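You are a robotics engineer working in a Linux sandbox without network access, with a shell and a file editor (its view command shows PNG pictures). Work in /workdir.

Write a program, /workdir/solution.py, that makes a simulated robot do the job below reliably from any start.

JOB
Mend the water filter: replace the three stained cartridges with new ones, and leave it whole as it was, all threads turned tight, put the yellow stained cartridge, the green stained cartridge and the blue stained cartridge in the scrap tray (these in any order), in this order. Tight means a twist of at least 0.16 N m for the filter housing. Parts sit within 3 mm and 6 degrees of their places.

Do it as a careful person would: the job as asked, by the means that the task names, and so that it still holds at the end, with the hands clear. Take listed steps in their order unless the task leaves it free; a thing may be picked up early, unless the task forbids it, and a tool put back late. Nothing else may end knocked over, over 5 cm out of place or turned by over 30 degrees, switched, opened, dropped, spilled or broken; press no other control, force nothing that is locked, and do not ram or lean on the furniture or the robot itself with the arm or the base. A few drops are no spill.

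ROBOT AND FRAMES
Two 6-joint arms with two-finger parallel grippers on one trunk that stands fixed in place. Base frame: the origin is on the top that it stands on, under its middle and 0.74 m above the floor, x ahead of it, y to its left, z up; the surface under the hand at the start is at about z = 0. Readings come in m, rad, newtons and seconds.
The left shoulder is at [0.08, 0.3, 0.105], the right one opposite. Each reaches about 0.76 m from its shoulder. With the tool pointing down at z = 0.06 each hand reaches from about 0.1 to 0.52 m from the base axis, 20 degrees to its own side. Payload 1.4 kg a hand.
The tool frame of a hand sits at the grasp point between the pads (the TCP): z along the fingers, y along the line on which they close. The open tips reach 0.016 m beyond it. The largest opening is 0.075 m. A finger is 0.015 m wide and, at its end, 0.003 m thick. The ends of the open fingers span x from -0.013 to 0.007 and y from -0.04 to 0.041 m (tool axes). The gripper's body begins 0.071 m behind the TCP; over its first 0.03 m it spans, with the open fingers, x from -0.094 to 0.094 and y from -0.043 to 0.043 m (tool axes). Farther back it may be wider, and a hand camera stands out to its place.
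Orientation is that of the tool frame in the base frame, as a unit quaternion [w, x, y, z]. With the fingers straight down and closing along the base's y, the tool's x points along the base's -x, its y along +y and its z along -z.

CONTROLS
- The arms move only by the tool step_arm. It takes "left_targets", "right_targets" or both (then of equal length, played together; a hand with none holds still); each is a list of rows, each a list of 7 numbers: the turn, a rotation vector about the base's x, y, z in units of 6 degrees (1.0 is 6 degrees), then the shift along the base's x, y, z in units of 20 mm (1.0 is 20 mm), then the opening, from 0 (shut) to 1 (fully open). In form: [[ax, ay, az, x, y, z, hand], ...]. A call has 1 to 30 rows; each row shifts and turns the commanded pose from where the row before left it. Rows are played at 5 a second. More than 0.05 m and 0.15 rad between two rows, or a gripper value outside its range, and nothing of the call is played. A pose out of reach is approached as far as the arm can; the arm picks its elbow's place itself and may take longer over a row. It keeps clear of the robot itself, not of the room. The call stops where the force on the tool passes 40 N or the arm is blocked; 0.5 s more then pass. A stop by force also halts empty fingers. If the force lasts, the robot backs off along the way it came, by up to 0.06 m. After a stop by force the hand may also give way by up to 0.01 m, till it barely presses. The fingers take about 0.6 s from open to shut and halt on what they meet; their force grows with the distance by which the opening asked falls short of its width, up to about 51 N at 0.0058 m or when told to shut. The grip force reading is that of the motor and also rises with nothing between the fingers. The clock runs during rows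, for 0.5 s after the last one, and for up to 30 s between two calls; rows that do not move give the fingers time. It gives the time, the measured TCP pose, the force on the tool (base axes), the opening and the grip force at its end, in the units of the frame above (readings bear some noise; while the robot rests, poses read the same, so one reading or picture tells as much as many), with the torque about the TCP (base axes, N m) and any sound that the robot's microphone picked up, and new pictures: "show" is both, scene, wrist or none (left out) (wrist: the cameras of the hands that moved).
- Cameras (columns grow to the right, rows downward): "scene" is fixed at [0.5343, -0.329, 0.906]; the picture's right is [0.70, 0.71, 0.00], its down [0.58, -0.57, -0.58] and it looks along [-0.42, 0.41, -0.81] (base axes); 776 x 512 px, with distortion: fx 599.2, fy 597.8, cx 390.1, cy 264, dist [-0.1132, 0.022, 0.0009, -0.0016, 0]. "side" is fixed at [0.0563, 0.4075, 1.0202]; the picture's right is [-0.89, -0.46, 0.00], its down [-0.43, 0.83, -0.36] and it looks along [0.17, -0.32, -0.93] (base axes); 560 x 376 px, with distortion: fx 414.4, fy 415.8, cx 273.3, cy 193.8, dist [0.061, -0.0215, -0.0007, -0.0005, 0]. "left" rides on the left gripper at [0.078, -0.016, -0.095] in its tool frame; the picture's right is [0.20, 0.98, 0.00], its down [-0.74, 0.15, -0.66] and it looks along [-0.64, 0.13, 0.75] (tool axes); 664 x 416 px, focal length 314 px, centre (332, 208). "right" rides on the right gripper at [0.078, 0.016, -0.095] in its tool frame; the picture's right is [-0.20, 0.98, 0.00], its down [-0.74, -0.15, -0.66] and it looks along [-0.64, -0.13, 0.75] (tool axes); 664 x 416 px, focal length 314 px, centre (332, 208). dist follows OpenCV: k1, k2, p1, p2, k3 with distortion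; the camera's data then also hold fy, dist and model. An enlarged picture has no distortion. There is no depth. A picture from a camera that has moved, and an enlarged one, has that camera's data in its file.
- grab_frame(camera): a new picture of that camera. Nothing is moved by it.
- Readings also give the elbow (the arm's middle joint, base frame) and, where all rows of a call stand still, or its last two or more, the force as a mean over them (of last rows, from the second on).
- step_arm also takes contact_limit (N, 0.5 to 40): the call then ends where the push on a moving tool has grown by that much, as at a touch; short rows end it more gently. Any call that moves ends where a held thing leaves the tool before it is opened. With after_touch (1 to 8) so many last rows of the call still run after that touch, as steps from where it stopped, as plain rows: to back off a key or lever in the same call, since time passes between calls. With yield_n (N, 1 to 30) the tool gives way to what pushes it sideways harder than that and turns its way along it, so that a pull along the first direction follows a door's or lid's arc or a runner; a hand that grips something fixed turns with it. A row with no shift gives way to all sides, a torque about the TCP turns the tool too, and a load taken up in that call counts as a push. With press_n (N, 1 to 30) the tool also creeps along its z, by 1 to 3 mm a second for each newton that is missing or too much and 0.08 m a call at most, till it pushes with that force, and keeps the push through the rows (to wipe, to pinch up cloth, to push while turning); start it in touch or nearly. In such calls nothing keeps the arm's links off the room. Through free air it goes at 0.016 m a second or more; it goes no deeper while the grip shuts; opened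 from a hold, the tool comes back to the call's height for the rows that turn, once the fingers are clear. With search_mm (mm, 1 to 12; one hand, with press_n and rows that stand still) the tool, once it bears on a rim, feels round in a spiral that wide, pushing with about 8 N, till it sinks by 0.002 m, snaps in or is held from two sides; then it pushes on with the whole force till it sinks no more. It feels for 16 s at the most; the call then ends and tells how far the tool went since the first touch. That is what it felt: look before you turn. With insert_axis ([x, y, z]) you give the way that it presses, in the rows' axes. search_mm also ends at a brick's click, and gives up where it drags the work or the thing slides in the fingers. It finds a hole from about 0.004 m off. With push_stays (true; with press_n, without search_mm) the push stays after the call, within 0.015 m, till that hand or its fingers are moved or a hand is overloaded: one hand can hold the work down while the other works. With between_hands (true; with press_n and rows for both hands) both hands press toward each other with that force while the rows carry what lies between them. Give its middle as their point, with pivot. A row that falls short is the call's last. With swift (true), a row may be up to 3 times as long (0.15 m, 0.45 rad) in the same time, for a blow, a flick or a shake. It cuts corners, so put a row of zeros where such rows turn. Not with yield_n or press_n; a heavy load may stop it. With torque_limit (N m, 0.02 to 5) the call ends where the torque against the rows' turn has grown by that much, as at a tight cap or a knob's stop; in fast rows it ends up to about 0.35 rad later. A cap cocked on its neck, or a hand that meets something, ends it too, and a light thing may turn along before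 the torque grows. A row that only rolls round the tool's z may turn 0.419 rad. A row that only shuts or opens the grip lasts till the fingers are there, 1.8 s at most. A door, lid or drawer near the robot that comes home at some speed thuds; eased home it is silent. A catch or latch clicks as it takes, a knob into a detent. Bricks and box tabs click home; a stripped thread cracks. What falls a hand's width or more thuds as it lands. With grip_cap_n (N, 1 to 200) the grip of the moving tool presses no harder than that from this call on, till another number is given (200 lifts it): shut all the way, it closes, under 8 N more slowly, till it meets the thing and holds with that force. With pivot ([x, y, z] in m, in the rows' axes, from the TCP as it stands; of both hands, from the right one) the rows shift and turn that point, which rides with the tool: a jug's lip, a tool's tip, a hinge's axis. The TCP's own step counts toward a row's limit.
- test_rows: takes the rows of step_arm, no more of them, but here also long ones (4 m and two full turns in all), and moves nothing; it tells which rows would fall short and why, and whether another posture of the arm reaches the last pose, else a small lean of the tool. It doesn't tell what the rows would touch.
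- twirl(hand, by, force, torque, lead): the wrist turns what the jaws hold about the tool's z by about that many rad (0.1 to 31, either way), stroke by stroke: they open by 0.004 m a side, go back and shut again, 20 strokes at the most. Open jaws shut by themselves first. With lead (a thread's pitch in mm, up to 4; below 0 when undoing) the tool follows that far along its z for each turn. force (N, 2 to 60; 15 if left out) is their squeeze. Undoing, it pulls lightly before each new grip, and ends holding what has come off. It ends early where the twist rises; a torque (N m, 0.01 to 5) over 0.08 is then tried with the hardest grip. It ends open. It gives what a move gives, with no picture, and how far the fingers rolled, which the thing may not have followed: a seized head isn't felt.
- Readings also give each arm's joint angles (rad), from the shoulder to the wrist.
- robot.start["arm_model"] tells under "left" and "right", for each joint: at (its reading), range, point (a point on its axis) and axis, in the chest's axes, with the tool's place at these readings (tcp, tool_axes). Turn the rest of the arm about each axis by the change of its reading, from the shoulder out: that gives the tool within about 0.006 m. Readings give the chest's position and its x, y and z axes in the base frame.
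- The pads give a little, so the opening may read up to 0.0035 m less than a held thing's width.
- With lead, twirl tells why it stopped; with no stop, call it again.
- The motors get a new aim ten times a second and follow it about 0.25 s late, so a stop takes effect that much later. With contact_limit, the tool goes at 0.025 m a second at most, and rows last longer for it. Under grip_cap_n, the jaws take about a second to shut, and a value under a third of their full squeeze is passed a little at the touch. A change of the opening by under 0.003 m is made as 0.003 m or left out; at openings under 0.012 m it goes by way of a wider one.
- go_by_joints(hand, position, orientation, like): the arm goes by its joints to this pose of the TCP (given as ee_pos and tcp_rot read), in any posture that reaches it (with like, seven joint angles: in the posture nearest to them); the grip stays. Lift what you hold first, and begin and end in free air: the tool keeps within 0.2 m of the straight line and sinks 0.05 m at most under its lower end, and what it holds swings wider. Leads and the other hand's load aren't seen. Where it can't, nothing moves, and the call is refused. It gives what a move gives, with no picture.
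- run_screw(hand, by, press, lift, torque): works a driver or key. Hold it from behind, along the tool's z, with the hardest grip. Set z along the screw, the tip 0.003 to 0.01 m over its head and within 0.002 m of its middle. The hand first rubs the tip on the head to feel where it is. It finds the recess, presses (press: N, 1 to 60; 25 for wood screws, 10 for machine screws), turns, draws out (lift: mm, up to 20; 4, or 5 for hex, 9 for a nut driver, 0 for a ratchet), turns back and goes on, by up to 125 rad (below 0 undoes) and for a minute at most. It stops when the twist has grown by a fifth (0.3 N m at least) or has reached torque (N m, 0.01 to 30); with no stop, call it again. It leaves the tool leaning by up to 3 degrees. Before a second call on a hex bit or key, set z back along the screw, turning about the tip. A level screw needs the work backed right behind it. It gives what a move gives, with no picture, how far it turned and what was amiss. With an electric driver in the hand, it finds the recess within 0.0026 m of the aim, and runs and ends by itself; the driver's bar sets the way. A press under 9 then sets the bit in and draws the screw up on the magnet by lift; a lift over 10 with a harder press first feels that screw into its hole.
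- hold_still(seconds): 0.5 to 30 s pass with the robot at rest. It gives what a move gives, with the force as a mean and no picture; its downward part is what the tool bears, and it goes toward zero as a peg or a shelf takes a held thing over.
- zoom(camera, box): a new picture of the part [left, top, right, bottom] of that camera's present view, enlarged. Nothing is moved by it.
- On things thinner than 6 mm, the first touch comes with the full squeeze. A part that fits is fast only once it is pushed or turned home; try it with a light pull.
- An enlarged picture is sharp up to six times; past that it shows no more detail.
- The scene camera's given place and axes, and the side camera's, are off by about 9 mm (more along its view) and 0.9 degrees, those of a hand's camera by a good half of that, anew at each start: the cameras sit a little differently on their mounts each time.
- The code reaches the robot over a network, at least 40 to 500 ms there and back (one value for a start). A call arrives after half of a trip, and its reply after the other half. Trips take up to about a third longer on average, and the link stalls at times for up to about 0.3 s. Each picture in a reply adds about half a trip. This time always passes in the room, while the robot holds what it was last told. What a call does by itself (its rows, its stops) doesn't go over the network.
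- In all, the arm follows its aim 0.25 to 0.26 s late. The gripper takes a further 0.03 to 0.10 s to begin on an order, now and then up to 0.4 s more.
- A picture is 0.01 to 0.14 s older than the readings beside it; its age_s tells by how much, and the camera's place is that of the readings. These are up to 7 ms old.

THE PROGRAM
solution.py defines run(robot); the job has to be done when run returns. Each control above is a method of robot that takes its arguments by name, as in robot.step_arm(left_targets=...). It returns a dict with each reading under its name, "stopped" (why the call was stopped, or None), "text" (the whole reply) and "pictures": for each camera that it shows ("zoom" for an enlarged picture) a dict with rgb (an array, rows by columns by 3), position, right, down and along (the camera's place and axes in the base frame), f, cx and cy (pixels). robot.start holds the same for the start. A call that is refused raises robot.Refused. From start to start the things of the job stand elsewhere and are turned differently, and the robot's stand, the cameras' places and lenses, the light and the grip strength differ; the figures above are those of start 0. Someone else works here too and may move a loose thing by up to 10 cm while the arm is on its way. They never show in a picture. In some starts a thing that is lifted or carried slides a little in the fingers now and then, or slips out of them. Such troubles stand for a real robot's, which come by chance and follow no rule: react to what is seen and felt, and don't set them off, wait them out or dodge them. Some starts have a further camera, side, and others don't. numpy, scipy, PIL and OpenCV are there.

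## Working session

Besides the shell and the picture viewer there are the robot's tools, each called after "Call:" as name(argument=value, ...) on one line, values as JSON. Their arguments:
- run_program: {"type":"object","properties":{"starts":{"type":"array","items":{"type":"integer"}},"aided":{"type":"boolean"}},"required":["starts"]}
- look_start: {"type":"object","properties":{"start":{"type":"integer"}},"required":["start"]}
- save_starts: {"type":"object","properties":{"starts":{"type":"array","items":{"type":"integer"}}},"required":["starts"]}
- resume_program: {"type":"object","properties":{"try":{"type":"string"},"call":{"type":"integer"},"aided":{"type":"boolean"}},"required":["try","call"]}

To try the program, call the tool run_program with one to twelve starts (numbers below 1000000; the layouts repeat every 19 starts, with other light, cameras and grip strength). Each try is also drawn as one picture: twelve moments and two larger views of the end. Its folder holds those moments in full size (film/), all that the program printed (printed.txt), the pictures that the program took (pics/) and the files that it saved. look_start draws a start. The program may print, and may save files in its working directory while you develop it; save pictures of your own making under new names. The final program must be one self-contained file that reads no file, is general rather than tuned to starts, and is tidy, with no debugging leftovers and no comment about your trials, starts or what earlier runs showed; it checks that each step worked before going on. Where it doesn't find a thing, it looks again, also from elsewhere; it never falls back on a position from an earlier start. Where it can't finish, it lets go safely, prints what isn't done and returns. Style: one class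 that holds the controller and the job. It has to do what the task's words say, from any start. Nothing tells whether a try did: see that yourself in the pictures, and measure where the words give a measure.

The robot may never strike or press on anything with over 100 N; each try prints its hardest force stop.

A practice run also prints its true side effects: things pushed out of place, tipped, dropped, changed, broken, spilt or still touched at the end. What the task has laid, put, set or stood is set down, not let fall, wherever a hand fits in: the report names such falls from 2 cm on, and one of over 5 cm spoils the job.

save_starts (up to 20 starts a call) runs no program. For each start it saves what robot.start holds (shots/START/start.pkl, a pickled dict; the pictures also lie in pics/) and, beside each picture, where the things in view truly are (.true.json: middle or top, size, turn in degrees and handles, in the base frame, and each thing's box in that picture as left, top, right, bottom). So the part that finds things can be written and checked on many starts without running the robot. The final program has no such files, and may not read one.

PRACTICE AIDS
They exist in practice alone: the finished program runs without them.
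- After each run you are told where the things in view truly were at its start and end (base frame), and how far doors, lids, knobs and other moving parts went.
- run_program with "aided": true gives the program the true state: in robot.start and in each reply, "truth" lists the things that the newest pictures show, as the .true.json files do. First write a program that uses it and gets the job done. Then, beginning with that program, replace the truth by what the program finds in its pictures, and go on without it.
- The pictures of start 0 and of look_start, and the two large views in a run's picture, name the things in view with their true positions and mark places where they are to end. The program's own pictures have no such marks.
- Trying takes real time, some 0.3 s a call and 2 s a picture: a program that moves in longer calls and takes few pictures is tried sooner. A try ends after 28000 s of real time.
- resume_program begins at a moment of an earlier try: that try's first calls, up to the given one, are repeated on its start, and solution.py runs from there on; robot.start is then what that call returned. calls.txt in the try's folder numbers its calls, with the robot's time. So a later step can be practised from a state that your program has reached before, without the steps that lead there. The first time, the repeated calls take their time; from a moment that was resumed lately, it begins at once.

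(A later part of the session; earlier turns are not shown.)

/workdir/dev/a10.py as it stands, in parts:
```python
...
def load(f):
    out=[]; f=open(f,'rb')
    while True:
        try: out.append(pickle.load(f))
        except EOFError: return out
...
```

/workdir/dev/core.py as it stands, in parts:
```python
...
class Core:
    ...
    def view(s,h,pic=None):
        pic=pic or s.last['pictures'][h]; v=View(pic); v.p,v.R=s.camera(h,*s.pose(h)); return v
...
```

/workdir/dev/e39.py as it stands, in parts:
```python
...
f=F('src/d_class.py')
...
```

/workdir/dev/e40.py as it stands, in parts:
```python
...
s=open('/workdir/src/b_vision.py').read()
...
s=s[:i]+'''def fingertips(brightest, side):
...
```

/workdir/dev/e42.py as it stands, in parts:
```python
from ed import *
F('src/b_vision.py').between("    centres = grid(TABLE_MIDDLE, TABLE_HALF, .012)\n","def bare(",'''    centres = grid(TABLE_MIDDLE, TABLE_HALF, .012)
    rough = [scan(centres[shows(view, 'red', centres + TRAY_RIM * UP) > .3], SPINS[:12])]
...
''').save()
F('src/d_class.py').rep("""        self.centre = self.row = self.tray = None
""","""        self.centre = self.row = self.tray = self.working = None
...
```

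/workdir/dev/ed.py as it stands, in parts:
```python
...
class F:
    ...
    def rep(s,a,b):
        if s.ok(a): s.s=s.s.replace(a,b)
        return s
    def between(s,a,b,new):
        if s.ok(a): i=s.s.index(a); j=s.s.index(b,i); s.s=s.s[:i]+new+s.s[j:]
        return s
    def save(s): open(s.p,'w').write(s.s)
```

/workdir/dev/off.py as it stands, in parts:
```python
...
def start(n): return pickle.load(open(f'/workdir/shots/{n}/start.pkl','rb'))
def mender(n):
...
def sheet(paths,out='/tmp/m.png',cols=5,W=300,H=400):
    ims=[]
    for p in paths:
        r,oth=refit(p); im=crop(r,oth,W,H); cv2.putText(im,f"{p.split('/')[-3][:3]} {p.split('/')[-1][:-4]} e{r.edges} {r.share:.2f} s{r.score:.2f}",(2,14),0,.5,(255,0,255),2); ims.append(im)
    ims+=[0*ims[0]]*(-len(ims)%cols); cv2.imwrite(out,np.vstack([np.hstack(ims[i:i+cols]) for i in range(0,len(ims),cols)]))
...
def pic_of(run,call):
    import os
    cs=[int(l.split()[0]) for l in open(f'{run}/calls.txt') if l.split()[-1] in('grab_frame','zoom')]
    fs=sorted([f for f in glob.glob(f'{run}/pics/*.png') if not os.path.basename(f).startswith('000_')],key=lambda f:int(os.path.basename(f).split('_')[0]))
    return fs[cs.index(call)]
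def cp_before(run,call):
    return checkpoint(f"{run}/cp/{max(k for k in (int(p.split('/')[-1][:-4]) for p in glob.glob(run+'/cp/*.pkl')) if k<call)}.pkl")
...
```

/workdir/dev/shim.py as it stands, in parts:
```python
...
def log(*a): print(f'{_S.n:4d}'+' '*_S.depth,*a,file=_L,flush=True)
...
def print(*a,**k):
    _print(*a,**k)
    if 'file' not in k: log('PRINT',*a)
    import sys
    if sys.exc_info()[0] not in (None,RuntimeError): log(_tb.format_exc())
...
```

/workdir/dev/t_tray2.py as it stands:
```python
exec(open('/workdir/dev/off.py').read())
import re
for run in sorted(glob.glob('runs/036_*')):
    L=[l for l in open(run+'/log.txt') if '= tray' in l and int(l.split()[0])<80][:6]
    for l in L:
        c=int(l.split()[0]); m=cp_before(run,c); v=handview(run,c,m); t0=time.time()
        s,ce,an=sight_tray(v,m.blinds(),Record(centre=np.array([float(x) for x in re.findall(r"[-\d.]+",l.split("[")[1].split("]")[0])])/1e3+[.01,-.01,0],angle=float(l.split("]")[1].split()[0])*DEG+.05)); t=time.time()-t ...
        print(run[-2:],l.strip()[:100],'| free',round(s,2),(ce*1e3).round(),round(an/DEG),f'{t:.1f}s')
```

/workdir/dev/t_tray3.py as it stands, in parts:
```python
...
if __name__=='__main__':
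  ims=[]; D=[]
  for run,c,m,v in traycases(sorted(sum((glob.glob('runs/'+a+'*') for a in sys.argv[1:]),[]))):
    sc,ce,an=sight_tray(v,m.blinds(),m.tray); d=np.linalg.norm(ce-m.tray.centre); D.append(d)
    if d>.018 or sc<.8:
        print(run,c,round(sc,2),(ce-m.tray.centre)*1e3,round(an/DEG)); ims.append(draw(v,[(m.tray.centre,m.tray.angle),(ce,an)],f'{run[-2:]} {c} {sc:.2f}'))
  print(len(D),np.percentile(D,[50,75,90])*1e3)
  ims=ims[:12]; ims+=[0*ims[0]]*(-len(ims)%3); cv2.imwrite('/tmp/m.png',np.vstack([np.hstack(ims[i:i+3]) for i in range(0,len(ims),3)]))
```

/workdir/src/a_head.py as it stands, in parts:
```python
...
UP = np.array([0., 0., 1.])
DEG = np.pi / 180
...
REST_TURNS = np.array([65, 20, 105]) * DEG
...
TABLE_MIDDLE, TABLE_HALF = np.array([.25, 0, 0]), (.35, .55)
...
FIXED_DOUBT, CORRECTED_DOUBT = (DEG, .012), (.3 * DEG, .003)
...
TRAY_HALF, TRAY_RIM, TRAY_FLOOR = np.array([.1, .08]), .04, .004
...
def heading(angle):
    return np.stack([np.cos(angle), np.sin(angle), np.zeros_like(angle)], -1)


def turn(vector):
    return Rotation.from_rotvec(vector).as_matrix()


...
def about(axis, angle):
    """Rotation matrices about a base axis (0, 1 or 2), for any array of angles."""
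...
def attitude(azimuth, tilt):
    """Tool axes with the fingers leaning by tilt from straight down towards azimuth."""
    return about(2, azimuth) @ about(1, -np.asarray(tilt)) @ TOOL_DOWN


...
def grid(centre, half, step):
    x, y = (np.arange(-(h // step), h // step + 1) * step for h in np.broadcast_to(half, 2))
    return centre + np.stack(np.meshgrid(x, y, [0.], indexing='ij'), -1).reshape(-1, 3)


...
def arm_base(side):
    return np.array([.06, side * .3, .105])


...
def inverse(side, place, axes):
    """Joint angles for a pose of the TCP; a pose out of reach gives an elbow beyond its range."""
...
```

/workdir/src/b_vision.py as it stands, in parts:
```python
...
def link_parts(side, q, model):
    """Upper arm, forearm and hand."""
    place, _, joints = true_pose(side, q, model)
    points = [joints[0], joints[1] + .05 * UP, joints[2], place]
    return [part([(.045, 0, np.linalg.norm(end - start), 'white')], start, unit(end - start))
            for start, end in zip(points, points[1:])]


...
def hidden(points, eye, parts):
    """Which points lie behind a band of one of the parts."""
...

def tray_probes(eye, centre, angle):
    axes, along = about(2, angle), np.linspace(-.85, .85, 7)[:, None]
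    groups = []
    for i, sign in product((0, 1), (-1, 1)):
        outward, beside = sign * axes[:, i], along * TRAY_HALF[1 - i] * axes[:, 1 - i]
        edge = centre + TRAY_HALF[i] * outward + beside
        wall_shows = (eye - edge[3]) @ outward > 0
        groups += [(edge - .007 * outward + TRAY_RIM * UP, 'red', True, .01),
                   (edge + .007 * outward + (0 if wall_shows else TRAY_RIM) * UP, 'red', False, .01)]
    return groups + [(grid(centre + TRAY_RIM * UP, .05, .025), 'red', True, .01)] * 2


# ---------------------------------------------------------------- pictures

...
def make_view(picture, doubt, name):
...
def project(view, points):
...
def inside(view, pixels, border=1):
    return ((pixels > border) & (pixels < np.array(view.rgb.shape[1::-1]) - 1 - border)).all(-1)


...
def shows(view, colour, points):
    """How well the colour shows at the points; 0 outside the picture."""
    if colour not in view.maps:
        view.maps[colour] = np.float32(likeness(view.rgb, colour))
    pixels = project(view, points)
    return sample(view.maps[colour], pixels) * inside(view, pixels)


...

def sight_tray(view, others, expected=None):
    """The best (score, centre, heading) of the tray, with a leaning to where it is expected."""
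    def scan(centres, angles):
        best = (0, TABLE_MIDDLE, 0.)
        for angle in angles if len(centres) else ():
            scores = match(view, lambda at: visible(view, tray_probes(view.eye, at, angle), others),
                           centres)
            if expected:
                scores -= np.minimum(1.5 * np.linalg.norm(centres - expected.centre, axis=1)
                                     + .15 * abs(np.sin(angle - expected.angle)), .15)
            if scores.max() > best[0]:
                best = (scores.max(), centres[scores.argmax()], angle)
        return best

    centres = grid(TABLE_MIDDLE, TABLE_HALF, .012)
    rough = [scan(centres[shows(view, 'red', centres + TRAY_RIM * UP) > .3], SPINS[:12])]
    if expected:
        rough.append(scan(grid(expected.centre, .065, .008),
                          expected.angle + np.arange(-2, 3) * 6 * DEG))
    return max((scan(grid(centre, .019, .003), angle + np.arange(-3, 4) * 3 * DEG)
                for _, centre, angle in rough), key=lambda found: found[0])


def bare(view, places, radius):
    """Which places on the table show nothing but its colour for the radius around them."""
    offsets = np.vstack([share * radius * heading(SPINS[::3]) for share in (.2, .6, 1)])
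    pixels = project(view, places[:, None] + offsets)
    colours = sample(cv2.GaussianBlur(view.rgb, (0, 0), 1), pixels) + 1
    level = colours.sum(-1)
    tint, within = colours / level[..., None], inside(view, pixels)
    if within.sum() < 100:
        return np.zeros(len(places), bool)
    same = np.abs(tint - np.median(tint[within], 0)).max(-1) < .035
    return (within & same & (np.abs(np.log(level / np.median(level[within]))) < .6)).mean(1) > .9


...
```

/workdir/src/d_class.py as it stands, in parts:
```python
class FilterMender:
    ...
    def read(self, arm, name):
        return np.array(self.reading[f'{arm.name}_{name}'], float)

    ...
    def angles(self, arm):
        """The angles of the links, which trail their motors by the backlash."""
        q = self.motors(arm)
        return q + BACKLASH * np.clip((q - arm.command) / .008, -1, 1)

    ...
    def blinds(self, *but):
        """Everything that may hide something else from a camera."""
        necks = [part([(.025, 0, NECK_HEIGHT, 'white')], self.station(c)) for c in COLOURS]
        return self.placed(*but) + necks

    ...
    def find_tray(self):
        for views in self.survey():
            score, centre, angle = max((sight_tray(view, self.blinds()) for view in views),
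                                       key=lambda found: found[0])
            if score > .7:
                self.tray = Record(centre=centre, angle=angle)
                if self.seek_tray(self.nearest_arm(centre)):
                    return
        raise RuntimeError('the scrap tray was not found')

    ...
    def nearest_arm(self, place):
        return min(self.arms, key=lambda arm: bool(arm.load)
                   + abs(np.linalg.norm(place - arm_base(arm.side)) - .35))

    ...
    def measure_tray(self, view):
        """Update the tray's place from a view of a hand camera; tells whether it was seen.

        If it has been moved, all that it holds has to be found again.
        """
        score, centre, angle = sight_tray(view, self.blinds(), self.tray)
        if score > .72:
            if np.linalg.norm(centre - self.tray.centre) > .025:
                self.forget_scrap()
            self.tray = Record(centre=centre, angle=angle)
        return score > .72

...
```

View /tmp/m.png

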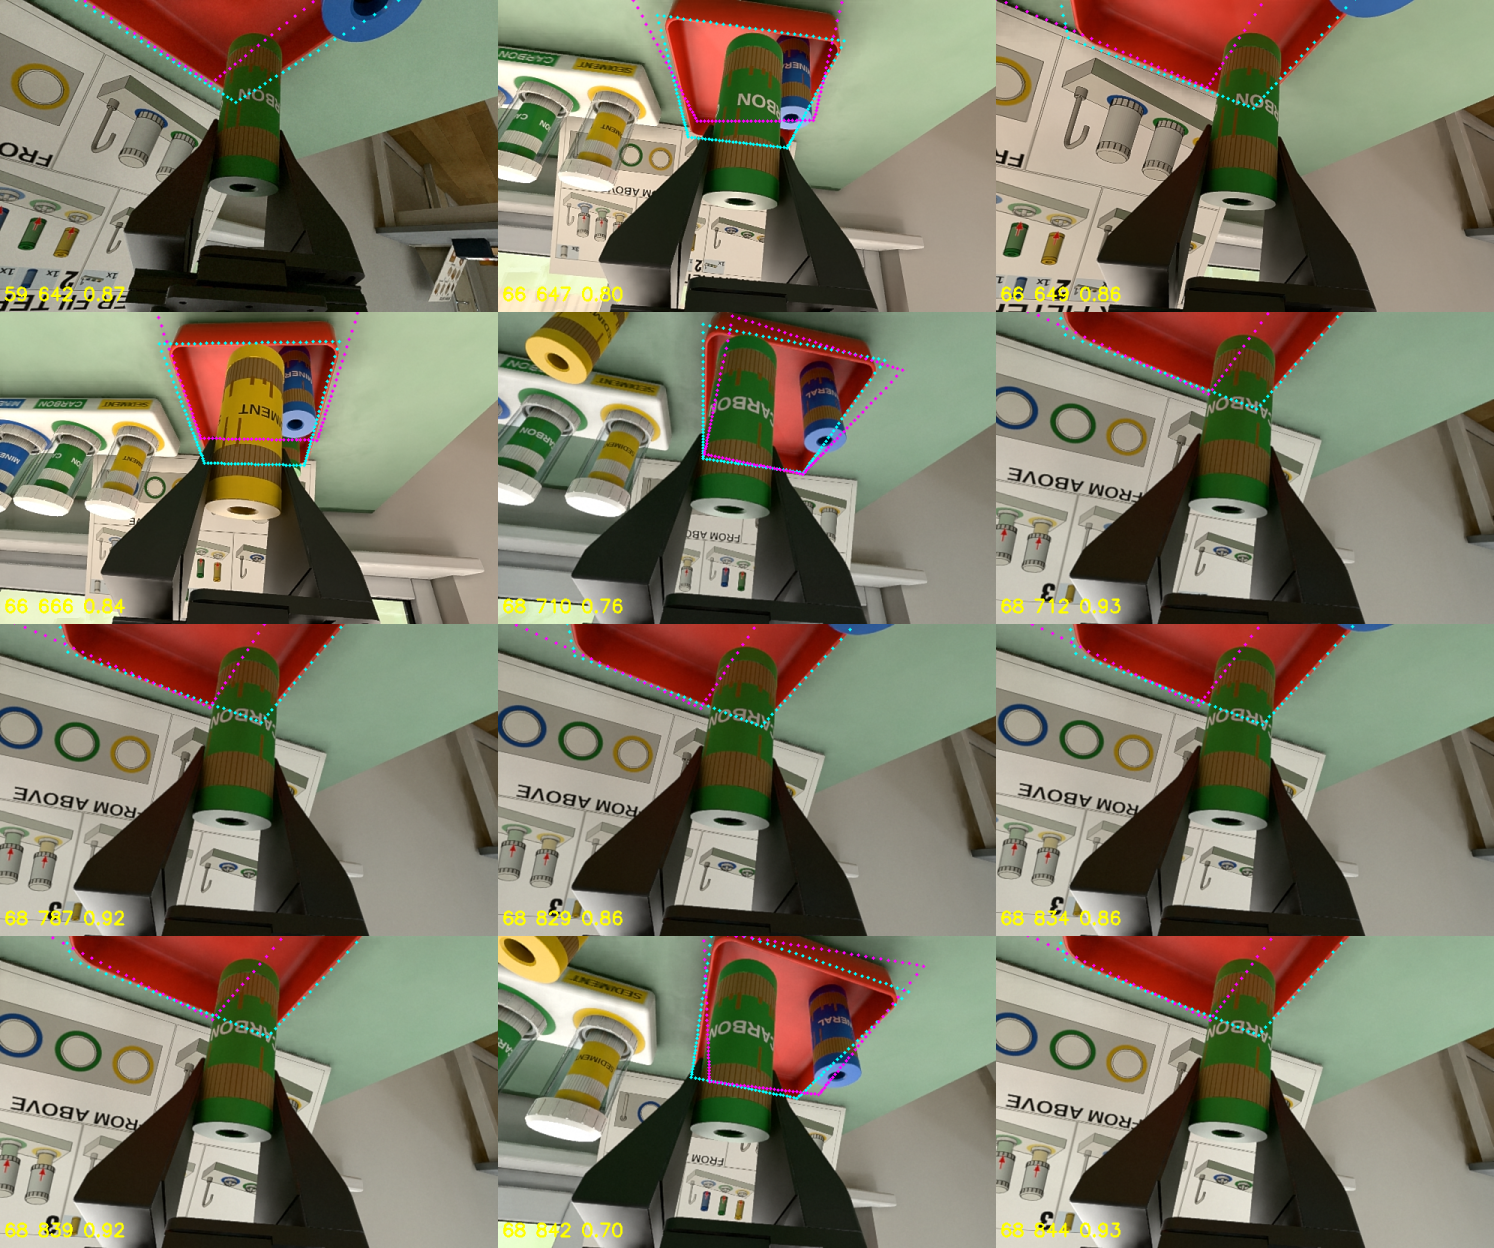

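```bash
cd /workdir/dev; grep -n "def grid" -A6 ../src/a_head.py; sed -n 77,93p ../src/b_vision.py; cat > e43.py <<'E'
from ed import *
F('src/b_vision.py').between("def tray_probes(","# ---------------------------------------------------------------- pictures","").between("def sight_tray(view","def bare(",'''def sight_tray(view, others, expected=None):
    """The (overlap, centre, heading) of the tray that best covers what is red in a picture."""
    floor = grid(TABLE_MIDDLE, np.add(TABLE_HALF, .15), .006)
    floor = floor[inside(view, project(view, floor))]
    floor = floor[~hidden(floor, view.eye, [*others, *view.blinds])]
    red, best = shows(view, 'red', floor), (0, None, None)
    if (red > .5).sum() < 150:
        return best
    anchor, steps = np.median(floor[red > .5], 0), np.arange(-.18, .18, .003)
    near = np.linalg.norm(floor - anchor, axis=1) < .25
    floor, red = floor[near], red[near]
    rays = np.array([floor, floor + (view.eye - floor) * TRAY_RIM / view.eye[2]]) - anchor
    for angle in np.arange(60) * 3 * DEG:
        axes = about(2, angle)
        low, high = np.sort(rays @ axes, 0)[..., None]
        lengthwise, crosswise = (np.float32((low[:, k] < steps + half) & (high[:, k] > steps - half))
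                                 for k, half in enumerate(TRAY_HALF))
        both = (lengthwise.T * red) @ crosswise
        overlap = both / (red.sum() + lengthwise.T @ crosswise - both)
        centres = anchor + steps[:, None, None] * axes[:, 0] + steps[:, None] * axes[:, 1]
        if expected:
            overlap -= np.minimum(np.linalg.norm(centres - expected.centre, axis=-1)
                                  + .3 * abs(np.sin(angle - expected.angle)), .1)
        if overlap.max() > best[0]:
            best = (overlap.max(), centres.reshape(-1, 3)[overlap.argmax()], angle)
    return best


''').save()
F('src/d_class.py').rep("""key=lambda arm: bool(arm.load)
""","""key=lambda arm: .15 * bool(arm.load)
""").save()
E
python e43.py; cd ..; sed -i 's/d=np.linalg.norm(ce-m.tray.centre); D.append(d)/ce=m.tray.centre*0 if ce is None else ce; an=an or 0; d=np.linalg.norm(ce-m.tray.centre); D.append(d); S.append(sc)/; s/ims=\[\]; D=\[\]/ims=[]; D=[]; S=[]/; s/print(len(D),/print(len(D),np.percentile(S,[0,10,50]),/; s/d>.018 or sc<.8/d>.012 or sc<.78/' dev/t_tray3.py; time python dev/t_tray3.py 038; python dev/t_tray2.py | cut -c1-150
```

```text
124:def grid(centre, half, step):
125-    x, y = (np.arange(-(h // step), h // step + 1) * step for h in np.broadcast_to(half, 2))
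126-    return centre + np.stack(np.meshgrid(x, y, [0.], indexing='ij'), -1).reshape(-1, 3)
127-
128-
129-def eased(count):
130-    t = np.linspace(0, 1, count + 1)[1:]
def hidden(points, eye, parts):
    """Which points lie behind a band of one of the parts."""
    bands = np.array([(*item.foot, *item.axis, *band[:3]) for item in parts
                      for band in item.bands if band[2] > band[1]]).reshape(-1, 9)
    foot, axis, (radius, low, high) = bands[:, :3], bands[:, 3:6], bands[:, 6:].T
    sight = eye - points
    height, rise = points @ axis.T - (foot * axis).sum(1), sight @ axis.T + 1e-9
    a = (sight * sight).sum(-1)[..., None] - rise ** 2 + 1e-12
    b = (points * sight).sum(-1)[..., None] - sight @ foot.T - height * rise
    c = (points * points).sum(-1)[..., None] - 2 * points @ foot.T + (foot * foot).sum(1)
    square = b * b - a * (c - height ** 2 - (radius - .0006) ** 2)
    root = np.sqrt(np.maximum(square, 0))
    ends = (low + .0003 - height) / rise, (high - .0003 - height) / rise
    enter = np.maximum(np.maximum((-b - root) / a, np.minimum(*ends)), 0)
    leave = np.minimum(np.minimum((-b + root) / a, np.maximum(*ends)), 1)
    return ((square > 0) & (enter < leave)).any(-1)

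runs/038_start72 733 0.75 [6. 3. 0.] 0
93 [0.75 0.86 0.92] [4.24 6.71 9.13]
38 57  = tray True [283. 381.   0.] 0 [[0.295, 0.365, 0.02]] | free 0.91 [285. 385.   0.] 3 0.4s
39 41  = tray True [358. 372.   0.] -3 [[0.345, 0.365, 0.02]] | free 0.94 [358. 375.   0.] 0 0.4s
41 46  = tray True [298. 303.   0.] -3 [[0.295, 0.315, 0.02]] | free 0.94 [298. 303.   0.] 0 0.4s
42 42  = tray True [292. 314.   0.] -3 [[0.295, 0.315, 0.02]] | free 0.93 [295. 315.   0.] 0 0.4s
44 42  = tray True [343. 360.   0.] 0 [[0.345, 0.365, 0.02]] | free 0.9 [338. 366.   0.] 3 0.3s
45 44  = tray True [343. 459.   0.] -3 [[0.345, 0.465, 0.02]] | free 0.97 [343. 459.   0.] 0 0.4s
48 42  = tray True [283. 219.   0.] 0 [[0.295, 0.215, 0.02]] | free 0.91 [286. 225.   0.] 0 0.4s
50 67  = tray True [295. 337.   0.] 0 [[0.295, 0.315, 0.02]] | free 0.96 [292. 334.   0.] 3 0.4s
51 67  = tray True [298. 246.   0.] 0 [[0.295, 0.265, 0.02]] | free 0.93 [298. 249.   0.] 0 0.5s
52 42  = tray False [436. 180.   0.] 81 [[0.431, 0.226, 0.02]] | free 0.84 [425. 230.   0.] 135 0.5s
52 44  = tray False [436. 180.   0.] 81 [[0.431, 0.226, 0.02]] | free 0.85 [430. 232.   0.] 135 0.5s
52 46  = tray False [436. 180.   0.] 81 [[0.431, 0.226, 0.02]] | free 0.84 [429. 229.   0.] 135 0.4s
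52 51  = tray False [436. 180.   0.] 81 [[0.431, 0.226, 0.02]] | free 0.85 [427. 230.   0.] 135 0.5s
52 53  = tray False [436. 180.   0.] 81 [[0.431, 0.226, 0.02]] | free 0.85 [429. 234.   0.] 135 0.4s
52 55  = tray False [436. 180.   0.] 81 [[0.431, 0.226, 0.02]] | free 0.85 [426. 232.   0.] 135 0.4s
54 41  = tray True [317. 212.   0.] -3 [[0.295, 0.215, 0.02]] | free 0.94 [322. 207.   0.] 0 0.5s
56 68  = tray True [262. 342.   0.] 0 [[0.245, 0.315, 0.02]] | free 0.94 [262. 345.   0.] 0 0.3s
real	0m32.797s
user	1m2.132s
sys	0m1.815s
```

View /tmp/m.png

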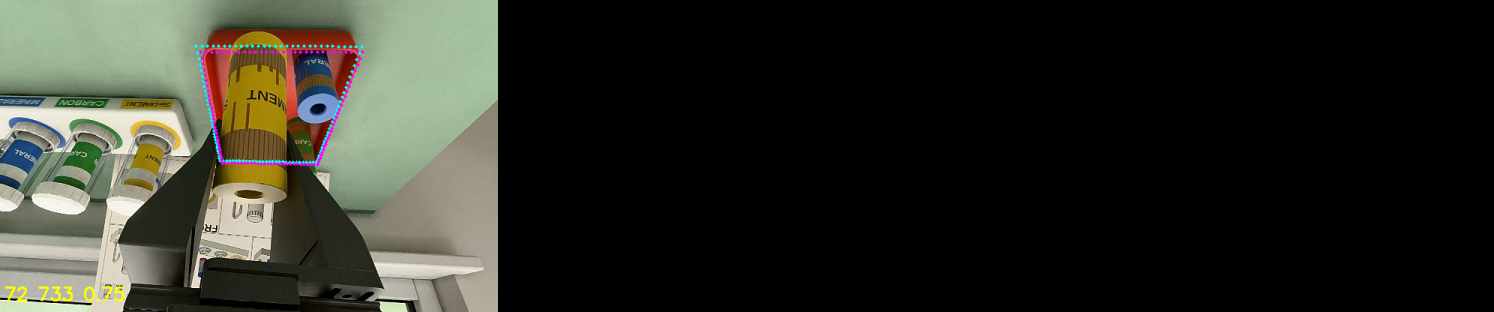

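```bash
cd /workdir; cat > dev/t_tray4.py <<'E'
exec(open('/workdir/dev/off.py').read())
import os
for n in sorted(map(int,os.listdir('shots'))):
    m=mender(n); s=start(n); out=[]
    for name in ('scene','side'):
        v=make_view(s['pictures'][name],FIXED_DOUBT,name)
        v.blinds=[l for a in m.arms for l in link_parts(a.side,m.angles(a),a.model)]
        sc,ce,an=sight_tray(v,m.blinds())
        out.append('   -   ' if ce is None else f'{sc:.2f} {np.linalg.norm(ce-m.tray.centre)*1e3:3.0f} {(an-m.tray.angle+np.pi/2)%np.pi/DEG-90:3.0f}')
    print(n,*out,sep=' | ',end='\n' if n%3==2 else '      ')
print()
for run in sorted(glob.glob('runs/036_*')+glob.glob('runs/038_*')):
    c0=[int(l.split()[0]) for l in open(run+'/log.txt') if '> find_tray' in l][0]
    c=[int(l.split()[0]) for l in open(run+'/calls.txt') if 'grab_frame' in l and int(l.split()[0])>c0][0]
    m=cp_before(run,c); f=pic_of(run,c); d=json.load(open(f[:-4]+'.json')); d['rgb']=cv2.imread(f)[...,::-1]
    v=make_view(d,FIXED_DOUBT,'scene'); cam=m.cameras['scene']; v.eye,v.axes=cam.turn@v.eye+cam.shift,cam.turn@v.axes
    for a in m.arms:
        az=a.side*REST_TURNS[0]; v.blinds+=link_parts(a.side,inverse(a.side,arm_base(a.side)+.23*heading(az)+.125*UP,attitude(az,25*DEG)),a.model)
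    sc,ce,an=sight_tray(v,m.blinds()); l=[l for l in open(run+'/log.txt') if '= tray' in l][0]
    print(run[-2:],round(sc,2),None if ce is None else ((ce*1e3).round()[:2],round(an/DEG)),l.strip()[:80])
E
python dev/t_tray4.py
```

```text
0 | 0.92  20   0 | 0.98  11   0      1 | 0.86  19   0 | 0.85  26   0      2 | 0.84  74   0 | 0.93  24   3
3 | 0.96  28   0 | 0.91   3   0      4 | 0.89  56   0 | 0.82  14  -3      5 | 0.97  22   0 | 0.97  11   0
6 | 0.93  21   0 | 0.88  15  -3      7 | 0.87  11  -6 | 0.48   9 -90      8 | 0.96  15   0 | 0.96  18   0
9 | 0.74  87 -27 | 0.89  11   0      10 | 0.92  10   0 | 0.93   4   0      11 | 0.89  26   0 | 0.96  20   0
12 | 0.92  11   0 | 0.92   9   0      13 | 0.88  16   0 | 0.95   5   0      14 | 0.93  15   0 | 0.90   1   0
15 | 0.95  23   0 | 0.67  41  51      16 | 0.92  17   0 | 0.90  16   0      17 | 0.83   3   3 | 0.90  28   0
18 | 0.95   7   3 | 0.95  13   0      38 | 0.94  16   0 | 0.93  19   0
39 | 0.83  22   0 | 0.56   5 -54      40 | 0.92  14   0 | 0.86  20   0      41 | 0.91  43   0 | 0.93   9   0
42 | 0.89  19   0 | 0.85  31  -3      43 | 0.94  35   0 | 0.84  23   0      44 | 0.92   6   0 | 0.84  23  -6
45 | 0.89  18   0 | 0.94   8   0      46 | 0.93  15   0 | 0.95  18   0      47 | 0.93  14   0 | 0.79   5   0
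48 | 0.91  22   0 | 0.94   9   0      49 | 0.88  26   0 | 0.94   5   0      50 | 0.95  48   0 | 0.87  41   0
51 | 0.88  10   0 | 0.96  17   0      52 | 0.74  18 -90 | 0.90   6   0      53 | 0.91  14   0 | 0.90   8   0
54 | 0.97  15   0 | 0.88  19   0      55 | 0.83  37   6 | 0.83  28  -9      56 | 0.94   5   0 | 0.94   1   0
57 | 0.63  18   0 | 0.93   6   0      
38 0.91 (array([292., 381.]), 0) 57  = tray True [283. 381.   0.] 0 [[0.295, 0.365, 0.02]]
39 0.94 (array([361., 375.]), 0) 41  = tray True [358. 372.   0.] -3 [[0.345, 0.365, 0.02]]
41 0.93 (array([298., 303.]), 0) 46  = tray True [298. 303.   0.] -3 [[0.295, 0.315, 0.02]]
42 0.93 (array([289., 309.]), 0) 42  = tray True [292. 314.   0.] -3 [[0.295, 0.315, 0.02]]
44 0.93 (array([340., 363.]), 0) 42  = tray True [343. 360.   0.] 0 [[0.345, 0.365, 0.02]]
45 0.95 (array([346., 459.]), 0) 44  = tray True [343. 459.   0.] -3 [[0.345, 0.465, 0.02]]
48 0.97 (array([280., 219.]), 0) 42  = tray True [283. 219.   0.] 0 [[0.295, 0.215, 0.02]]
50 0.76 (array([298., 363.]), 0) 67  = tray True [295. 337.   0.] 0 [[0.295, 0.315, 0.02]]
51 0.9 (array([304., 249.]), 0) 67  = tray True [298. 246.   0.] 0 [[0.295, 0.265, 0.02]]
52 0.75 (array([444., 199.]), 30) 42  = tray False [436. 180.   0.] 81 [[0.431, 0.226, 0.02]]
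54 0.94 (array([310., 207.]), 0) 41  = tray True [317. 212.   0.] -3 [[0.295, 0.215, 0.02]]
56 0.95 (array([268., 345.]), 0) 68  = tray True [262. 342.   0.] 0 [[0.245, 0.315, 0.02]]
52 0.75 (array([444., 199.]), 30) 47  = tray True [427. 234.   0.] 132 [[0.431, 0.226, 0.02]]
54 0.94 (array([310., 207.]), 0) 46  = tray True [299. 210.   0.] -3 [[0.295, 0.215, 0.02]]
59 0.97 (array([358., 357.]), 0) 45  = tray True [355. 363.   0.] -3 [[0.345, 0.365, 0.02]]
62 0.97 (array([352., 363.]), 0) 45  = tray True [346. 363.   0.] -3 [[0.345, 0.365, 0.02]]
64 0.95 (array([340., 471.]), 0) 49  = tray True [337. 474.   0.] -3 [[0.345, 0.465, 0.02]]
65 0.94 (array([310., 261.]), 0) 47  = tray True [302. 263.   0.] -3 [[0.295, 0.265, 0.02]]
66 0.97 (array([352., 372.]), 0) 50  = tray True [346. 372.   0.] 0 [[0.345, 0.365, 0.02]]
67 0.94 (array([304., 207.]), 0) 47  = tray True [301. 210.   0.] -3 [[0.295, 0.215, 0.02]]
68 0.89 (array([338., 371.]), 3) 64  = tray True [337. 375.   0.] 0 [[0.345, 0.365, 0.02]]
72 0.94 (array([340., 369.]), 0) 45  = tray True [334. 369.   0.] 0 [[0.345, 0.365, 0.02]]
74 0.94 (array([328., 369.]), 0) 45  = tray True [331. 372.   0.] 0 [[0.345, 0.365, 0.02]]
75 0.94 (array([256., 315.]), 0) 48  = tray True [250. 312.   0.] 0 [[0.245, 0.315, 0.02]]
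```

```bash
cd /workdir; sed -i 's/            if score > .7:/            if score > .5:/; s/score > .72/score > .6/' src/d_class.py; grep -n "score > .6\b" src/d_class.py; grep -n -B32 -A22 "still on its thread" runs/038_start54/log.txt | grep -v " fit \|findings" | cut -c1-190
```

```text
511:            if seen.edges > 100 and seen.share > .45 and seen.score > .6:
546:            if seen.edges > (20 if close else 50) and seen.share > .5 and (close or seen.score > .6):
616:        if score > .6:
620:        return score > .6
143- 117  line r [ 349.  -158.8  144.6] e=[ 0.9 -0.1  0.9] er=[ 0.1 -0.1 -0.2] F=[4.3 0.4 2.8] M=[ 0. 12.  7.] gap=74.8 gf=0
144- 118  = grip F=[3.2 0.9 1.4] M=[ 2.  4. 11.] gap=57.2 gf=26
145- 119   line r [ 349.  -158.8  147.6] e=[-0.3  1.4 -0.3] er=[0.1 0.4 0. ] F=[-5.4 -1.3 -0.6] M=[-4. -7. -2.] gap=57.2 gf=26
146- 119  = stroke False F=[-5.4 -1.3 -0.6] M=[-4. -7. -2.] gap=57.2 gf=26
147- 121  line r [ 349.  -158.8  145.1] e=[-1.3 -0.1  0. ] er=[-0.2  0.1  0.2] F=[4.6 0.9 2.3] M=[ 2. 10.  5.] gap=75.0 gf=0
148- 122  = grip F=[3.1 0.5 0.8] M=[4. 4. 7.] gap=57.0 gf=26
149- 123   line r [ 349.  -158.8  148.1] e=[-0.7  1.2 -0.3] er=[0.  0.5 0.1] F=[-6.4 -1.6 -4. ] M=[-3. -5. -6.] gap=57.0 gf=26
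150- 123  = stroke False F=[-6.4 -1.6 -4. ] M=[-3. -5. -6.] gap=57.0 gf=26
151- 125  line r [ 349.  -158.8  145.3] e=[-0.2 -0.2 -0.3] er=[-0.1 -0.  -0.2] F=[4.2 1.4 2.7] M=[-2.  7.  7.] gap=75.0 gf=0
152- 126  = grip F=[3.3 0.9 1. ] M=[4. 7. 7.] gap=56.8 gf=26
153- 127   line r [ 349.  -158.8  148.3] e=[-0.6  0.7 -0.9] er=[-0.1  0.3 -0.1] F=[-6.3 -0.2 -4.1] M=[-6. -8. -5.] gap=56.8 gf=26
154- 127  = stroke False F=[-6.3 -0.2 -4.1] M=[-6. -8. -5.] gap=56.8 gf=26
155- 129  line r [ 349.  -158.8  145.3] e=[0.4 1.2 0.1] er=[-0.1  0.   0.2] F=[4.9 1.1 2.5] M=[ 5. 10.  9.] gap=74.8 gf=0
156- 130  line r [ 349.  -158.8  185.3] e=[1.5 0.7 0.2] er=[ 0.1 -0.1 -0.2] F=[-4.6 -1.7 -4.1] M=[ 9. -3.  9.] gap=74.8 gf=0
157- 130 ---- t=280 real=395 cpu=16
158- 130 > park the housing of the blue station station
159- 131  = plan (0.52,left,part[82.7  0.  64.6],part[ 200. -100.    0.])
160- 131  > pick left the housing of the blue station part[82.7  0.  64.6]
161- 131   > seek left the housing of the blue station .
162- 132    travel r [ 157.3 -511.2  230.6] az -64 tilt 25 e=[ 0.   0.1 -3. ] clr 87
163- 135    travel l [245.2 -48.5 172.3] az -44 tilt 21 e=[0.3 1.3 1. ] clr 48
165- 136     = filter True [350.9 -64.1  34. ] 88.7
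167- 136    = the housing of the blue station station seated True foot [ 348.7 -158.2   40.2] tilt 0.0 hd 11 off [-0.1  0.8  6.2] TRUE [ 345. -153.   99.] tilt 0 yaw 100.0 d=[ 3.7 -5.2  0.2]
168- 137   travel l [ 348.7 -158.2  200.1] az -64 tilt 52 e=[0.2 0.5 2.6] clr 33
170- 138   = check [ 1.7 -0.6  0. ]  TRUE [ 345. -153.   99.] tilt 0 yaw 100.0 d=[ 5.4 -5.8  0.2]
171- 140   line l [ 350.4 -158.8  145.2] e=[-0.6  0.2 -2.2] er=[ 0.3  0.4 -0. ] F=[ 0.  -0.6  1.8] M=[7. 3. 8.] gap=75.0 gf=0
172- 141   = grip F=[ 0.3 -0.7  0.9] M=[5. 8. 8.] gap=57.2 gf=26
173- 142   line l [ 350.9 -157.4  153.2] e=[-0.8  0.9 -9.2] er=[ 1.   0.7 -0.2] F=[-1.6  2.  -4.4] M=[-12.  -6.   8.] gap=57.2 gf=26
174- 143   line l [ 350.9 -157.4  158.2] e=[ -2.5   3.4 -12.8] er=[ 1.9  1.2 -0.2] F=[-1.6  1.  -4.2] M=[-3. -6.  4.] gap=57.2 gf=26
175: 143 PRINT Setback: the housing of the blue station is still on its thread.
176- 143 > free_hands
177- 145 ---- t=312 real=431 cpu=19
178- 145 > unscrew the housing of the blue station
179- 145  > seek right the housing of the blue station .
180- 146   travel l [163.  506.3 230.8] az 67 tilt 26 e=[-1.1 -0.2 -0.4] clr 88
181- 148   travel r [ 268.1 -161.8  215.9] az 45 tilt 19 e=[-0.4  0.4  0.5] clr 46
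183- 149    = filter True [350.9 -64.2  34. ] 89.0
185- 149   = the housing of the blue station station seated True foot [ 349.9 -158.8   39.5] tilt 0.1 hd -60 off [0.6 0.4 5.5] TRUE [ 345. -153.   99.] tilt 0 yaw 98.0 d=[ 5.  -5.9 -0.5]
186- 150  travel r [ 349.9 -158.8  189.5] az 45 tilt 20 e=[-0.9 -0.2 -0.6] clr 19
188- 151  = check [-1.5 -0.4  0. ]  TRUE [ 345. -153.   99.] tilt 0 yaw 98.0 d=[ 3.5 -6.3 -0.5]
189- 152  line r [ 348.4 -159.2  144.5] e=[0.6 0.1 0.7] er=[-0.3  0.3  0.1] F=[3.9 2.9 2. ] M=[-5.  1. -4.] gap=74.8 gf=0
190- 153  line r [ 348.4 -159.2  144.5] e=[0.7 0.4 0.8] er=[ 0.1 -0.3  0.1] F=[4.4 2.3 1.7] M=[-8.  3. -3.] gap=74.8 gf=0
191- 154  = grip F=[5. 2. 3.] M=[-6. 17. -5.] gap=57.0 gf=26
192- 155    !! step_arm stopped in row 4 (right hand): the torque grew by the amount asked; the commanded pose is now the measured one ['stopped in row 4 (right hand): the torque grew by the
193- 156   line r [ 348.4 -159.2  147.5] e=[ 0.9  0.9 -2.5] er=[  0.3   0.1 -56.4] F=[-0.8 -0.1  0.1] M=[-19. -19.  -7.] gap=57.0 gf=26
194- 158   = stop True F=[-3.1  2.2 -1. ] M=[-20. -25. -99.] gap=57.0 gf=26
195- 158  = stroke True F=[-3.1  2.2 -1. ] M=[-20. -25. -99.] gap=57.0 gf=26
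196- 160  line r [ 348.4 -159.2  144.5] e=[-0.5 -1.4 -2.4] er=[-0.2  0.3  0.2] F=[3.7 1.7 1.6] M=[2. 9. 8.] gap=75.0 gf=0
197- 161  line r [ 348.4 -159.2  184.5] e=[-0.6 -1.9  2. ] er=[ 0.2 -0.7 -0.5] F=[-3.5 -3.3 -3.7] M=[ 6. -5.  8.] gap=75.0 gf=0
```

```bash
cd /workdir; grep -n -B6 -A50 "PRINT Setback: the left arm was stopped" runs/038_start75/log.txt | grep -v " fit " | cut -c1-220;  grep -n -B10 -A8 "has no room" runs/038_start75/log.txt | grep -v " fit " | cut -c1-220
```

```text
805- 580   travel l [153.8 -48.9 160. ] az -78 tilt 30 e=[-1.  -0.2 -0.1] clr 30
807- 581   = check [ 0.4 -0.7  0. ]  TRUE [147. -46.  59.] tilt 0 yaw 158.0 d=[ 7.2 -3.6  0. ]
808- 582   line l [154.2 -49.6 105. ] e=[-0.6 -1.8  0.1] er=[ 0.1  0.2 -0.1] F=[ 0.  -0.1  2.2] M=[ 9.  5. 10.] gap=74.9 gf=0
809- 583   = grip F=[-0.4  0.4  4.6] M=[5. 9. 5.] gap=57.0 gf=22
810- 584    !! step_arm stopped in row 7 (left hand): the held thing left the tool; the commanded pose is now the measured one ['stopped in row 7 (left hand): the held thing left the tool; the commanded pose is now the m
811: 585 PRINT Setback: the left arm was stopped in row 7 (left hand): the held thing left the tool; the commanded pose is now the measured one.
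812- 585 > free_hands
813- 587 ---- t=1313 real=1704 cpu=60
814- 587 > find_things
815- 589  travel l [157.1 522.  235.2] az 59 tilt 28 e=[ 0.7 -1.5  3.2] clr 94
830- 594  findings [(0.71, [132.0, -176.0, 28.0]), (0, None), (0, None), (0, None)]
831- 594  = the housing of the yellow station table seated False foot [ 180.7 -209.5   33.2] tilt 94.7 hd 145 TRUE [ 124. -176.   29.] tilt 90 yaw 57.0 d=[ 8.3 -0.1 -0.6]
832- 594  > seek left the housing of the yellow station None
833- 596   travel l [ 127.3 -106.1  145. ] az -80 tilt 18 e=[0.4 1.2 7. ] clr 21
836- 597    findings [(0.66, [130.0, -184.0, 27.0])]
837- 597    = the housing of the yellow station table seated False foot [ 180.  -214.    30.5] tilt 93.1 hd 149 TRUE [ 124. -176.   29.] tilt 90 yaw 57.0 d=[ 5.6 -7.5 -1.8]
838- 597   = the housing of the yellow station table seated False foot [ 180.  -214.    30.5] tilt 93.1 hd 149 TRUE [ 124. -176.   29.] tilt 90 yaw 57.0 d=[ 5.6 -7.5 -1.8]
839- 597 ---- t=1336 real=1730 cpu=66
840- 597 > stand_up the housing of the yellow station
841- 598  = plan (0.04,right,part[105.   0.   6.],part[100.   0.   0.])
842- 598  = plan (0.28,right,part[-14.3   0.   -0.1],part[  48.9 -129.5   29. ])
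843- 598  > pick right the housing of the yellow station part[-14.3   0.   -0.1]
844- 598   > seek right the housing of the yellow station .
845- 600    travel l [157.1 522.  235.2] az 59 tilt 28 e=[-1.6 -3.  -1.4] clr 94
846- 603    travel r [ 129.6 -159.7  147.3] az 61 tilt 5 e=[ 1.3 -3.8  4. ] clr 33
849- 604     findings [(0.52, [131.0, -179.0, 28.0])]
850- 604     = the housing of the yellow station table seated False foot [  79.5 -149.8   27. ] tilt 89.2 hd -30 TRUE [ 124. -176.   29.] tilt 90 yaw 57.0 d=[ 6.8 -3.  -1.1]
851- 604    = the housing of the yellow station table seated False foot [  79.5 -149.8   27. ] tilt 89.2 hd -30 TRUE [ 124. -176.   29.] tilt 90 yaw 57.0 d=[ 6.8 -3.  -1.1]
852- 604 PRINT Setback: the right hand has no room for the housing of the yellow station.
853- 604 > free_hands
854- 605 ---- t=1363 real=1753 cpu=74
855- 605 > stand_up the housing of the yellow station
856- 606  = plan (0.56,right,part[96.6  0.  41.6],part[150. -75.   0.])
857- 606  > pick right the housing of the yellow station part[96.6  0.  41.6]
858- 606   > seek right the housing of the yellow station .
859- 607    travel r [ 120.7 -191.1  158.5] az 55 tilt 13 e=[-1.1 -0.5  0.1] clr 21
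842- 598  = plan (0.28,right,part[-14.3   0.   -0.1],part[  48.9 -129.5   29. ])
843- 598  > pick right the housing of the yellow station part[-14.3   0.   -0.1]
844- 598   > seek right the housing of the yellow station .
845- 600    travel l [157.1 522.  235.2] az 59 tilt 28 e=[-1.6 -3.  -1.4] clr 94
846- 603    travel r [ 129.6 -159.7  147.3] az 61 tilt 5 e=[ 1.3 -3.8  4. ] clr 33
849- 604     findings [(0.52, [131.0, -179.0, 28.0])]
850- 604     = the housing of the yellow station table seated False foot [  79.5 -149.8   27. ] tilt 89.2 hd -30 TRUE [ 124. -176.   29.] tilt 90 yaw 57.0 d=[ 6.8 -3.  -1.1]
851- 604    = the housing of the yellow station table seated False foot [  79.5 -149.8   27. ] tilt 89.2 hd -30 TRUE [ 124. -176.   29.] tilt 90 yaw 57.0 d=[ 6.8 -3.  -1.1]
852: 604 PRINT Setback: the right hand has no room for the housing of the yellow station.
853- 604 > free_hands
854- 605 ---- t=1363 real=1753 cpu=74
855- 605 > stand_up the housing of the yellow station
856- 606  = plan (0.56,right,part[96.6  0.  41.6],part[150. -75.   0.])
857- 606  > pick right the housing of the yellow station part[96.6  0.  41.6]
858- 606   > seek right the housing of the yellow station .
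859- 607    travel r [ 120.7 -191.1  158.5] az 55 tilt 13 e=[-1.1 -0.5  0.1] clr 21
```

```bash
cd /workdir; awk '$1>=594 && $1<=632' runs/038_start75/log.txt | grep -v "travel\|line r\|line l" | cut -c1-200; ls runs/038_start75/fits | grep "^0\(59\|60\)" | grep jpg | tr '\n' ' '; grep -n "HOUSING_BANDS =" -A4 src/a_head.py; python - <<'E'
exec(open('/workdir/dev/off.py').read())
sheet([f'/workdir/runs/038_start75/fits/{x}.pkl' for x in ('0597_0','0597_1','0604_0','0604_1','0608_0','0608_1')],cols=3,W=560,H=440)
E
```

```text
 594  fit n1 w0 edges 12 share 0.12 score 0.66 d=[-0.6  3.7 -2.6] cam [ 0.  -0.1 -0.1] [-0.  0. -0.]
 594  fit n1 w0 edges 12 share 0.12 score 0.39 d=[ 1.6  3.7 -8.2] cam [-0.1 -0.1  0. ] [-0.  0.  0.]
 594  fit n1 w1 edges 9 share 0.10 score 0.76 d=[ 0.2 -8.4 -3.1] cam [0.  0.5 0.2] [ 0.1 -0.   0.1]
 594  fit n1 w1 edges 14 share 0.14 score 0.67 d=[ -1.6 -16.9   7.8] cam [-0.   0.6  0.5] [ 0.1 -0.1  0.1]
 594  findings [(0.71, [132.0, -176.0, 28.0]), (0, None), (0, None), (0, None)]
 594  = the housing of the yellow station table seated False foot [ 180.7 -209.5   33.2] tilt 94.7 hd 145 TRUE [ 124. -176.   29.] tilt 90 yaw 57.0 d=[ 8.3 -0.1 -0.6]
 594  > seek left the housing of the yellow station None
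 597    fit n1 w0 edges 76 share 0.67 score 1.00 d=[-0.7 -4.5 -2.8] cam [0. 0. 0.] [ 0. -0.  0.]
 597    fit n1 w0 edges 86 share 0.79 score 0.99 d=[-2.9 -7.1  7. ] cam [ 0.   0.  -0.1] [ 0. -0.  0.]
 597    findings [(0.66, [130.0, -184.0, 27.0])]
 597    = the housing of the yellow station table seated False foot [ 180.  -214.    30.5] tilt 93.1 hd 149 TRUE [ 124. -176.   29.] tilt 90 yaw 57.0 d=[ 5.6 -7.5 -1.8]
 597   = the housing of the yellow station table seated False foot [ 180.  -214.    30.5] tilt 93.1 hd 149 TRUE [ 124. -176.   29.] tilt 90 yaw 57.0 d=[ 5.6 -7.5 -1.8]
 597 ---- t=1336 real=1730 cpu=66
 597 > stand_up the housing of the yellow station
 598  = plan (0.04,right,part[105.   0.   6.],part[100.   0.   0.])
 598  = plan (0.28,right,part[-14.3   0.   -0.1],part[  48.9 -129.5   29. ])
 598  > pick right the housing of the yellow station part[-14.3   0.   -0.1]
 598   > seek right the housing of the yellow station .
 604     fit n1 w0 edges 35 share 0.45 score 0.63 d=[-1.8  1.  -3. ] cam [ 0. -0. -0.] [-0. -0.  0.]
 604     fit n1 w0 edges 61 share 0.73 score 0.70 d=[0.3 3.2 3.1] cam [-0. -0. -0.] [-0.  0. -0.]
 604     findings [(0.52, [131.0, -179.0, 28.0])]
 604     = the housing of the yellow station table seated False foot [  79.5 -149.8   27. ] tilt 89.2 hd -30 TRUE [ 124. -176.   29.] tilt 90 yaw 57.0 d=[ 6.8 -3.  -1.1]
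 604    = the housing of the yellow station table seated False foot [  79.5 -149.8   27. ] tilt 89.2 hd -30 TRUE [ 124. -176.   29.] tilt 90 yaw 57.0 d=[ 6.8 -3.  -1.1]
 604 PRINT Setback: the right hand has no room for the housing of the yellow station.
 604 > free_hands
 605 ---- t=1363 real=1753 cpu=74
 605 > stand_up the housing of the yellow station
 606  = plan (0.56,right,part[96.6  0.  41.6],part[150. -75.   0.])
 606  > pick right the housing of the yellow station part[96.6  0.  41.6]
 606   > seek right the housing of the yellow station .
 608     fit n1 w0 edges 75 share 0.77 score 0.97 d=[2.2 1.8 0.7] cam [-0. -0. -0.] [-0.  0.  0.]
 608     fit n1 w0 edges 64 share 0.65 score 0.99 d=[ 0.5  2.2 -3. ] cam [-0. -0. -0.] [-0. -0. -0.]
 608     findings [(0.75, [132.0, -178.0, 28.0])]
 608     = the housing of the yellow station table seated False foot [  81.7 -147.9   27.7] tilt 89.5 hd -31 TRUE [ 124. -176.   29.] tilt 90 yaw 57.0 d=[ 8.2 -2.4 -0.7]
 608    = the housing of the yellow station table seated False foot [  81.7 -147.9   27.7] tilt 89.5 hd -31 TRUE [ 124. -176.   29.] tilt 90 yaw 57.0 d=[ 8.2 -2.4 -0.7]
 610    fit n1 w0 edges 43 share 0.75 score 0.38 d=[-4.3 -1.3  0. ] cam [ 0.3  0.1 -0.2] [ 0. -0.  0.]
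 610   = check [-4.3 -1.3  0. ]  TRUE [ 124. -176.   29.] tilt 90 yaw 57.0 d=[ 3.9 -3.6 -0.7]
 612   = grip F=[0.2 1.4 3.3] M=[-17.   4.  -6.] gap=57.0 gf=22
 613  > set_down right part[150. -75.   0.] table
 615    fit n1 w0 edges 24 share 0.57 score 0.19 d=[-3.8 -1.6 -0.2] cam [0. 0. 0.] [-0. -0. -0.]
 615    fit n1 w1 edges 18 share 0.26 score 0.64 d=[ 1.   7.5 39. ] cam [-0.  0. -0.] [-0.  0.  0.]
 615    fit n1 w1 edges 21 share 0.31 score 0.98 d=[-26.4 -30.5  53.4] cam [-0.  0. -0.] [-0. -0.  0.]
 615   = load None grip [-1.6 -0.   5.8] tilt 70.0 0.5 TRUE [142. -76. 117.] tilt 2 yaw 128.0 d=[ 8.9 -1.4 -0.2]
 618   > release right rec part[150. -75.   0.] table
 620    > seek right the housing of the yellow station .
 622      fit n1 w0 edges 93 share 0.82 score 0.87 d=[-3.8  1.3 -0.8] cam [ 0.  -0.   0.2] [ 0.1  0.  -0. ]
 622      findings [(0.71, [149.0, -69.0, 60.0])]
 622      = the housing of the yellow station table seated False foot [149.  -68.8   0.8] tilt 0.1 hd 138 TRUE [141. -68.  59.] tilt 0 yaw 127.0 d=[ 7.9 -0.7  0.8]
 622     = the housing of the yellow station table seated False foot [149.  -68.8   0.8] tilt 0.1 hd 138 TRUE [141. -68.  59.] tilt 0 yaw 127.0 d=[ 7.9 -0.7  0.8]
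 622 ---- t=1394 real=1782 cpu=77
 622 > transfer the housing of the yellow station station
 622  = plan (0.71,left,part[52.5  0.  90.9],part[304.6 135.   40.3])
 622  > pick left the housing of the yellow station part[52.5  0.  90.9]
 622   > seek left the housing of the yellow station .
 628     fit n1 w0 edges 89 share 0.78 score 0.97 d=[-0.  -5.2  1. ] cam [ 0.   0.  -0.3] [ 0.1 -0.   0. ]
 628     findings [(0.76, [149.0, -74.0, 61.0])]
 628     = the housing of the yellow station table seated False foot [148.9 -74.    1.8] tilt 0.2 hd 105 TRUE [141. -68.  59.] tilt 0 yaw 127.0 d=[ 7.9 -5.8  1.8]
 628    = the housing of the yellow station table seated False foot [148.9 -74.    1.8] tilt 0.2 hd 105 TRUE [141. -68.  59.] tilt 0 yaw 127.0 d=[ 7.9 -5.8  1.8]
 630    fit n1 w0 edges 60 share 0.91 score 0.95 d=[-0.3  2.3  0. ] cam [ 0.  -0.2 -0.1] [ 0. -0. -0.]
 630   = check [-0.3  2.3  0. ]  TRUE [141. -68.  59.] tilt 0 yaw 127.0 d=[ 7.6 -3.5  1.8]
0591_0.jpg 0591_1.jpg 0592_0.jpg 0592_1.jpg 0592_2.jpg 0592_3.jpg 0593_0.jpg 0593_1.jpg 0593_2.jpg 0593_3.jpg 0594_0.jpg 0594_1.jpg 0594_2.jpg 0594_3.jpg 0597_0.jpg 0597_1.jpg 0604_0.jpg 0604_1.jpg 0608_0.jpg 0608_1.jpg 
```

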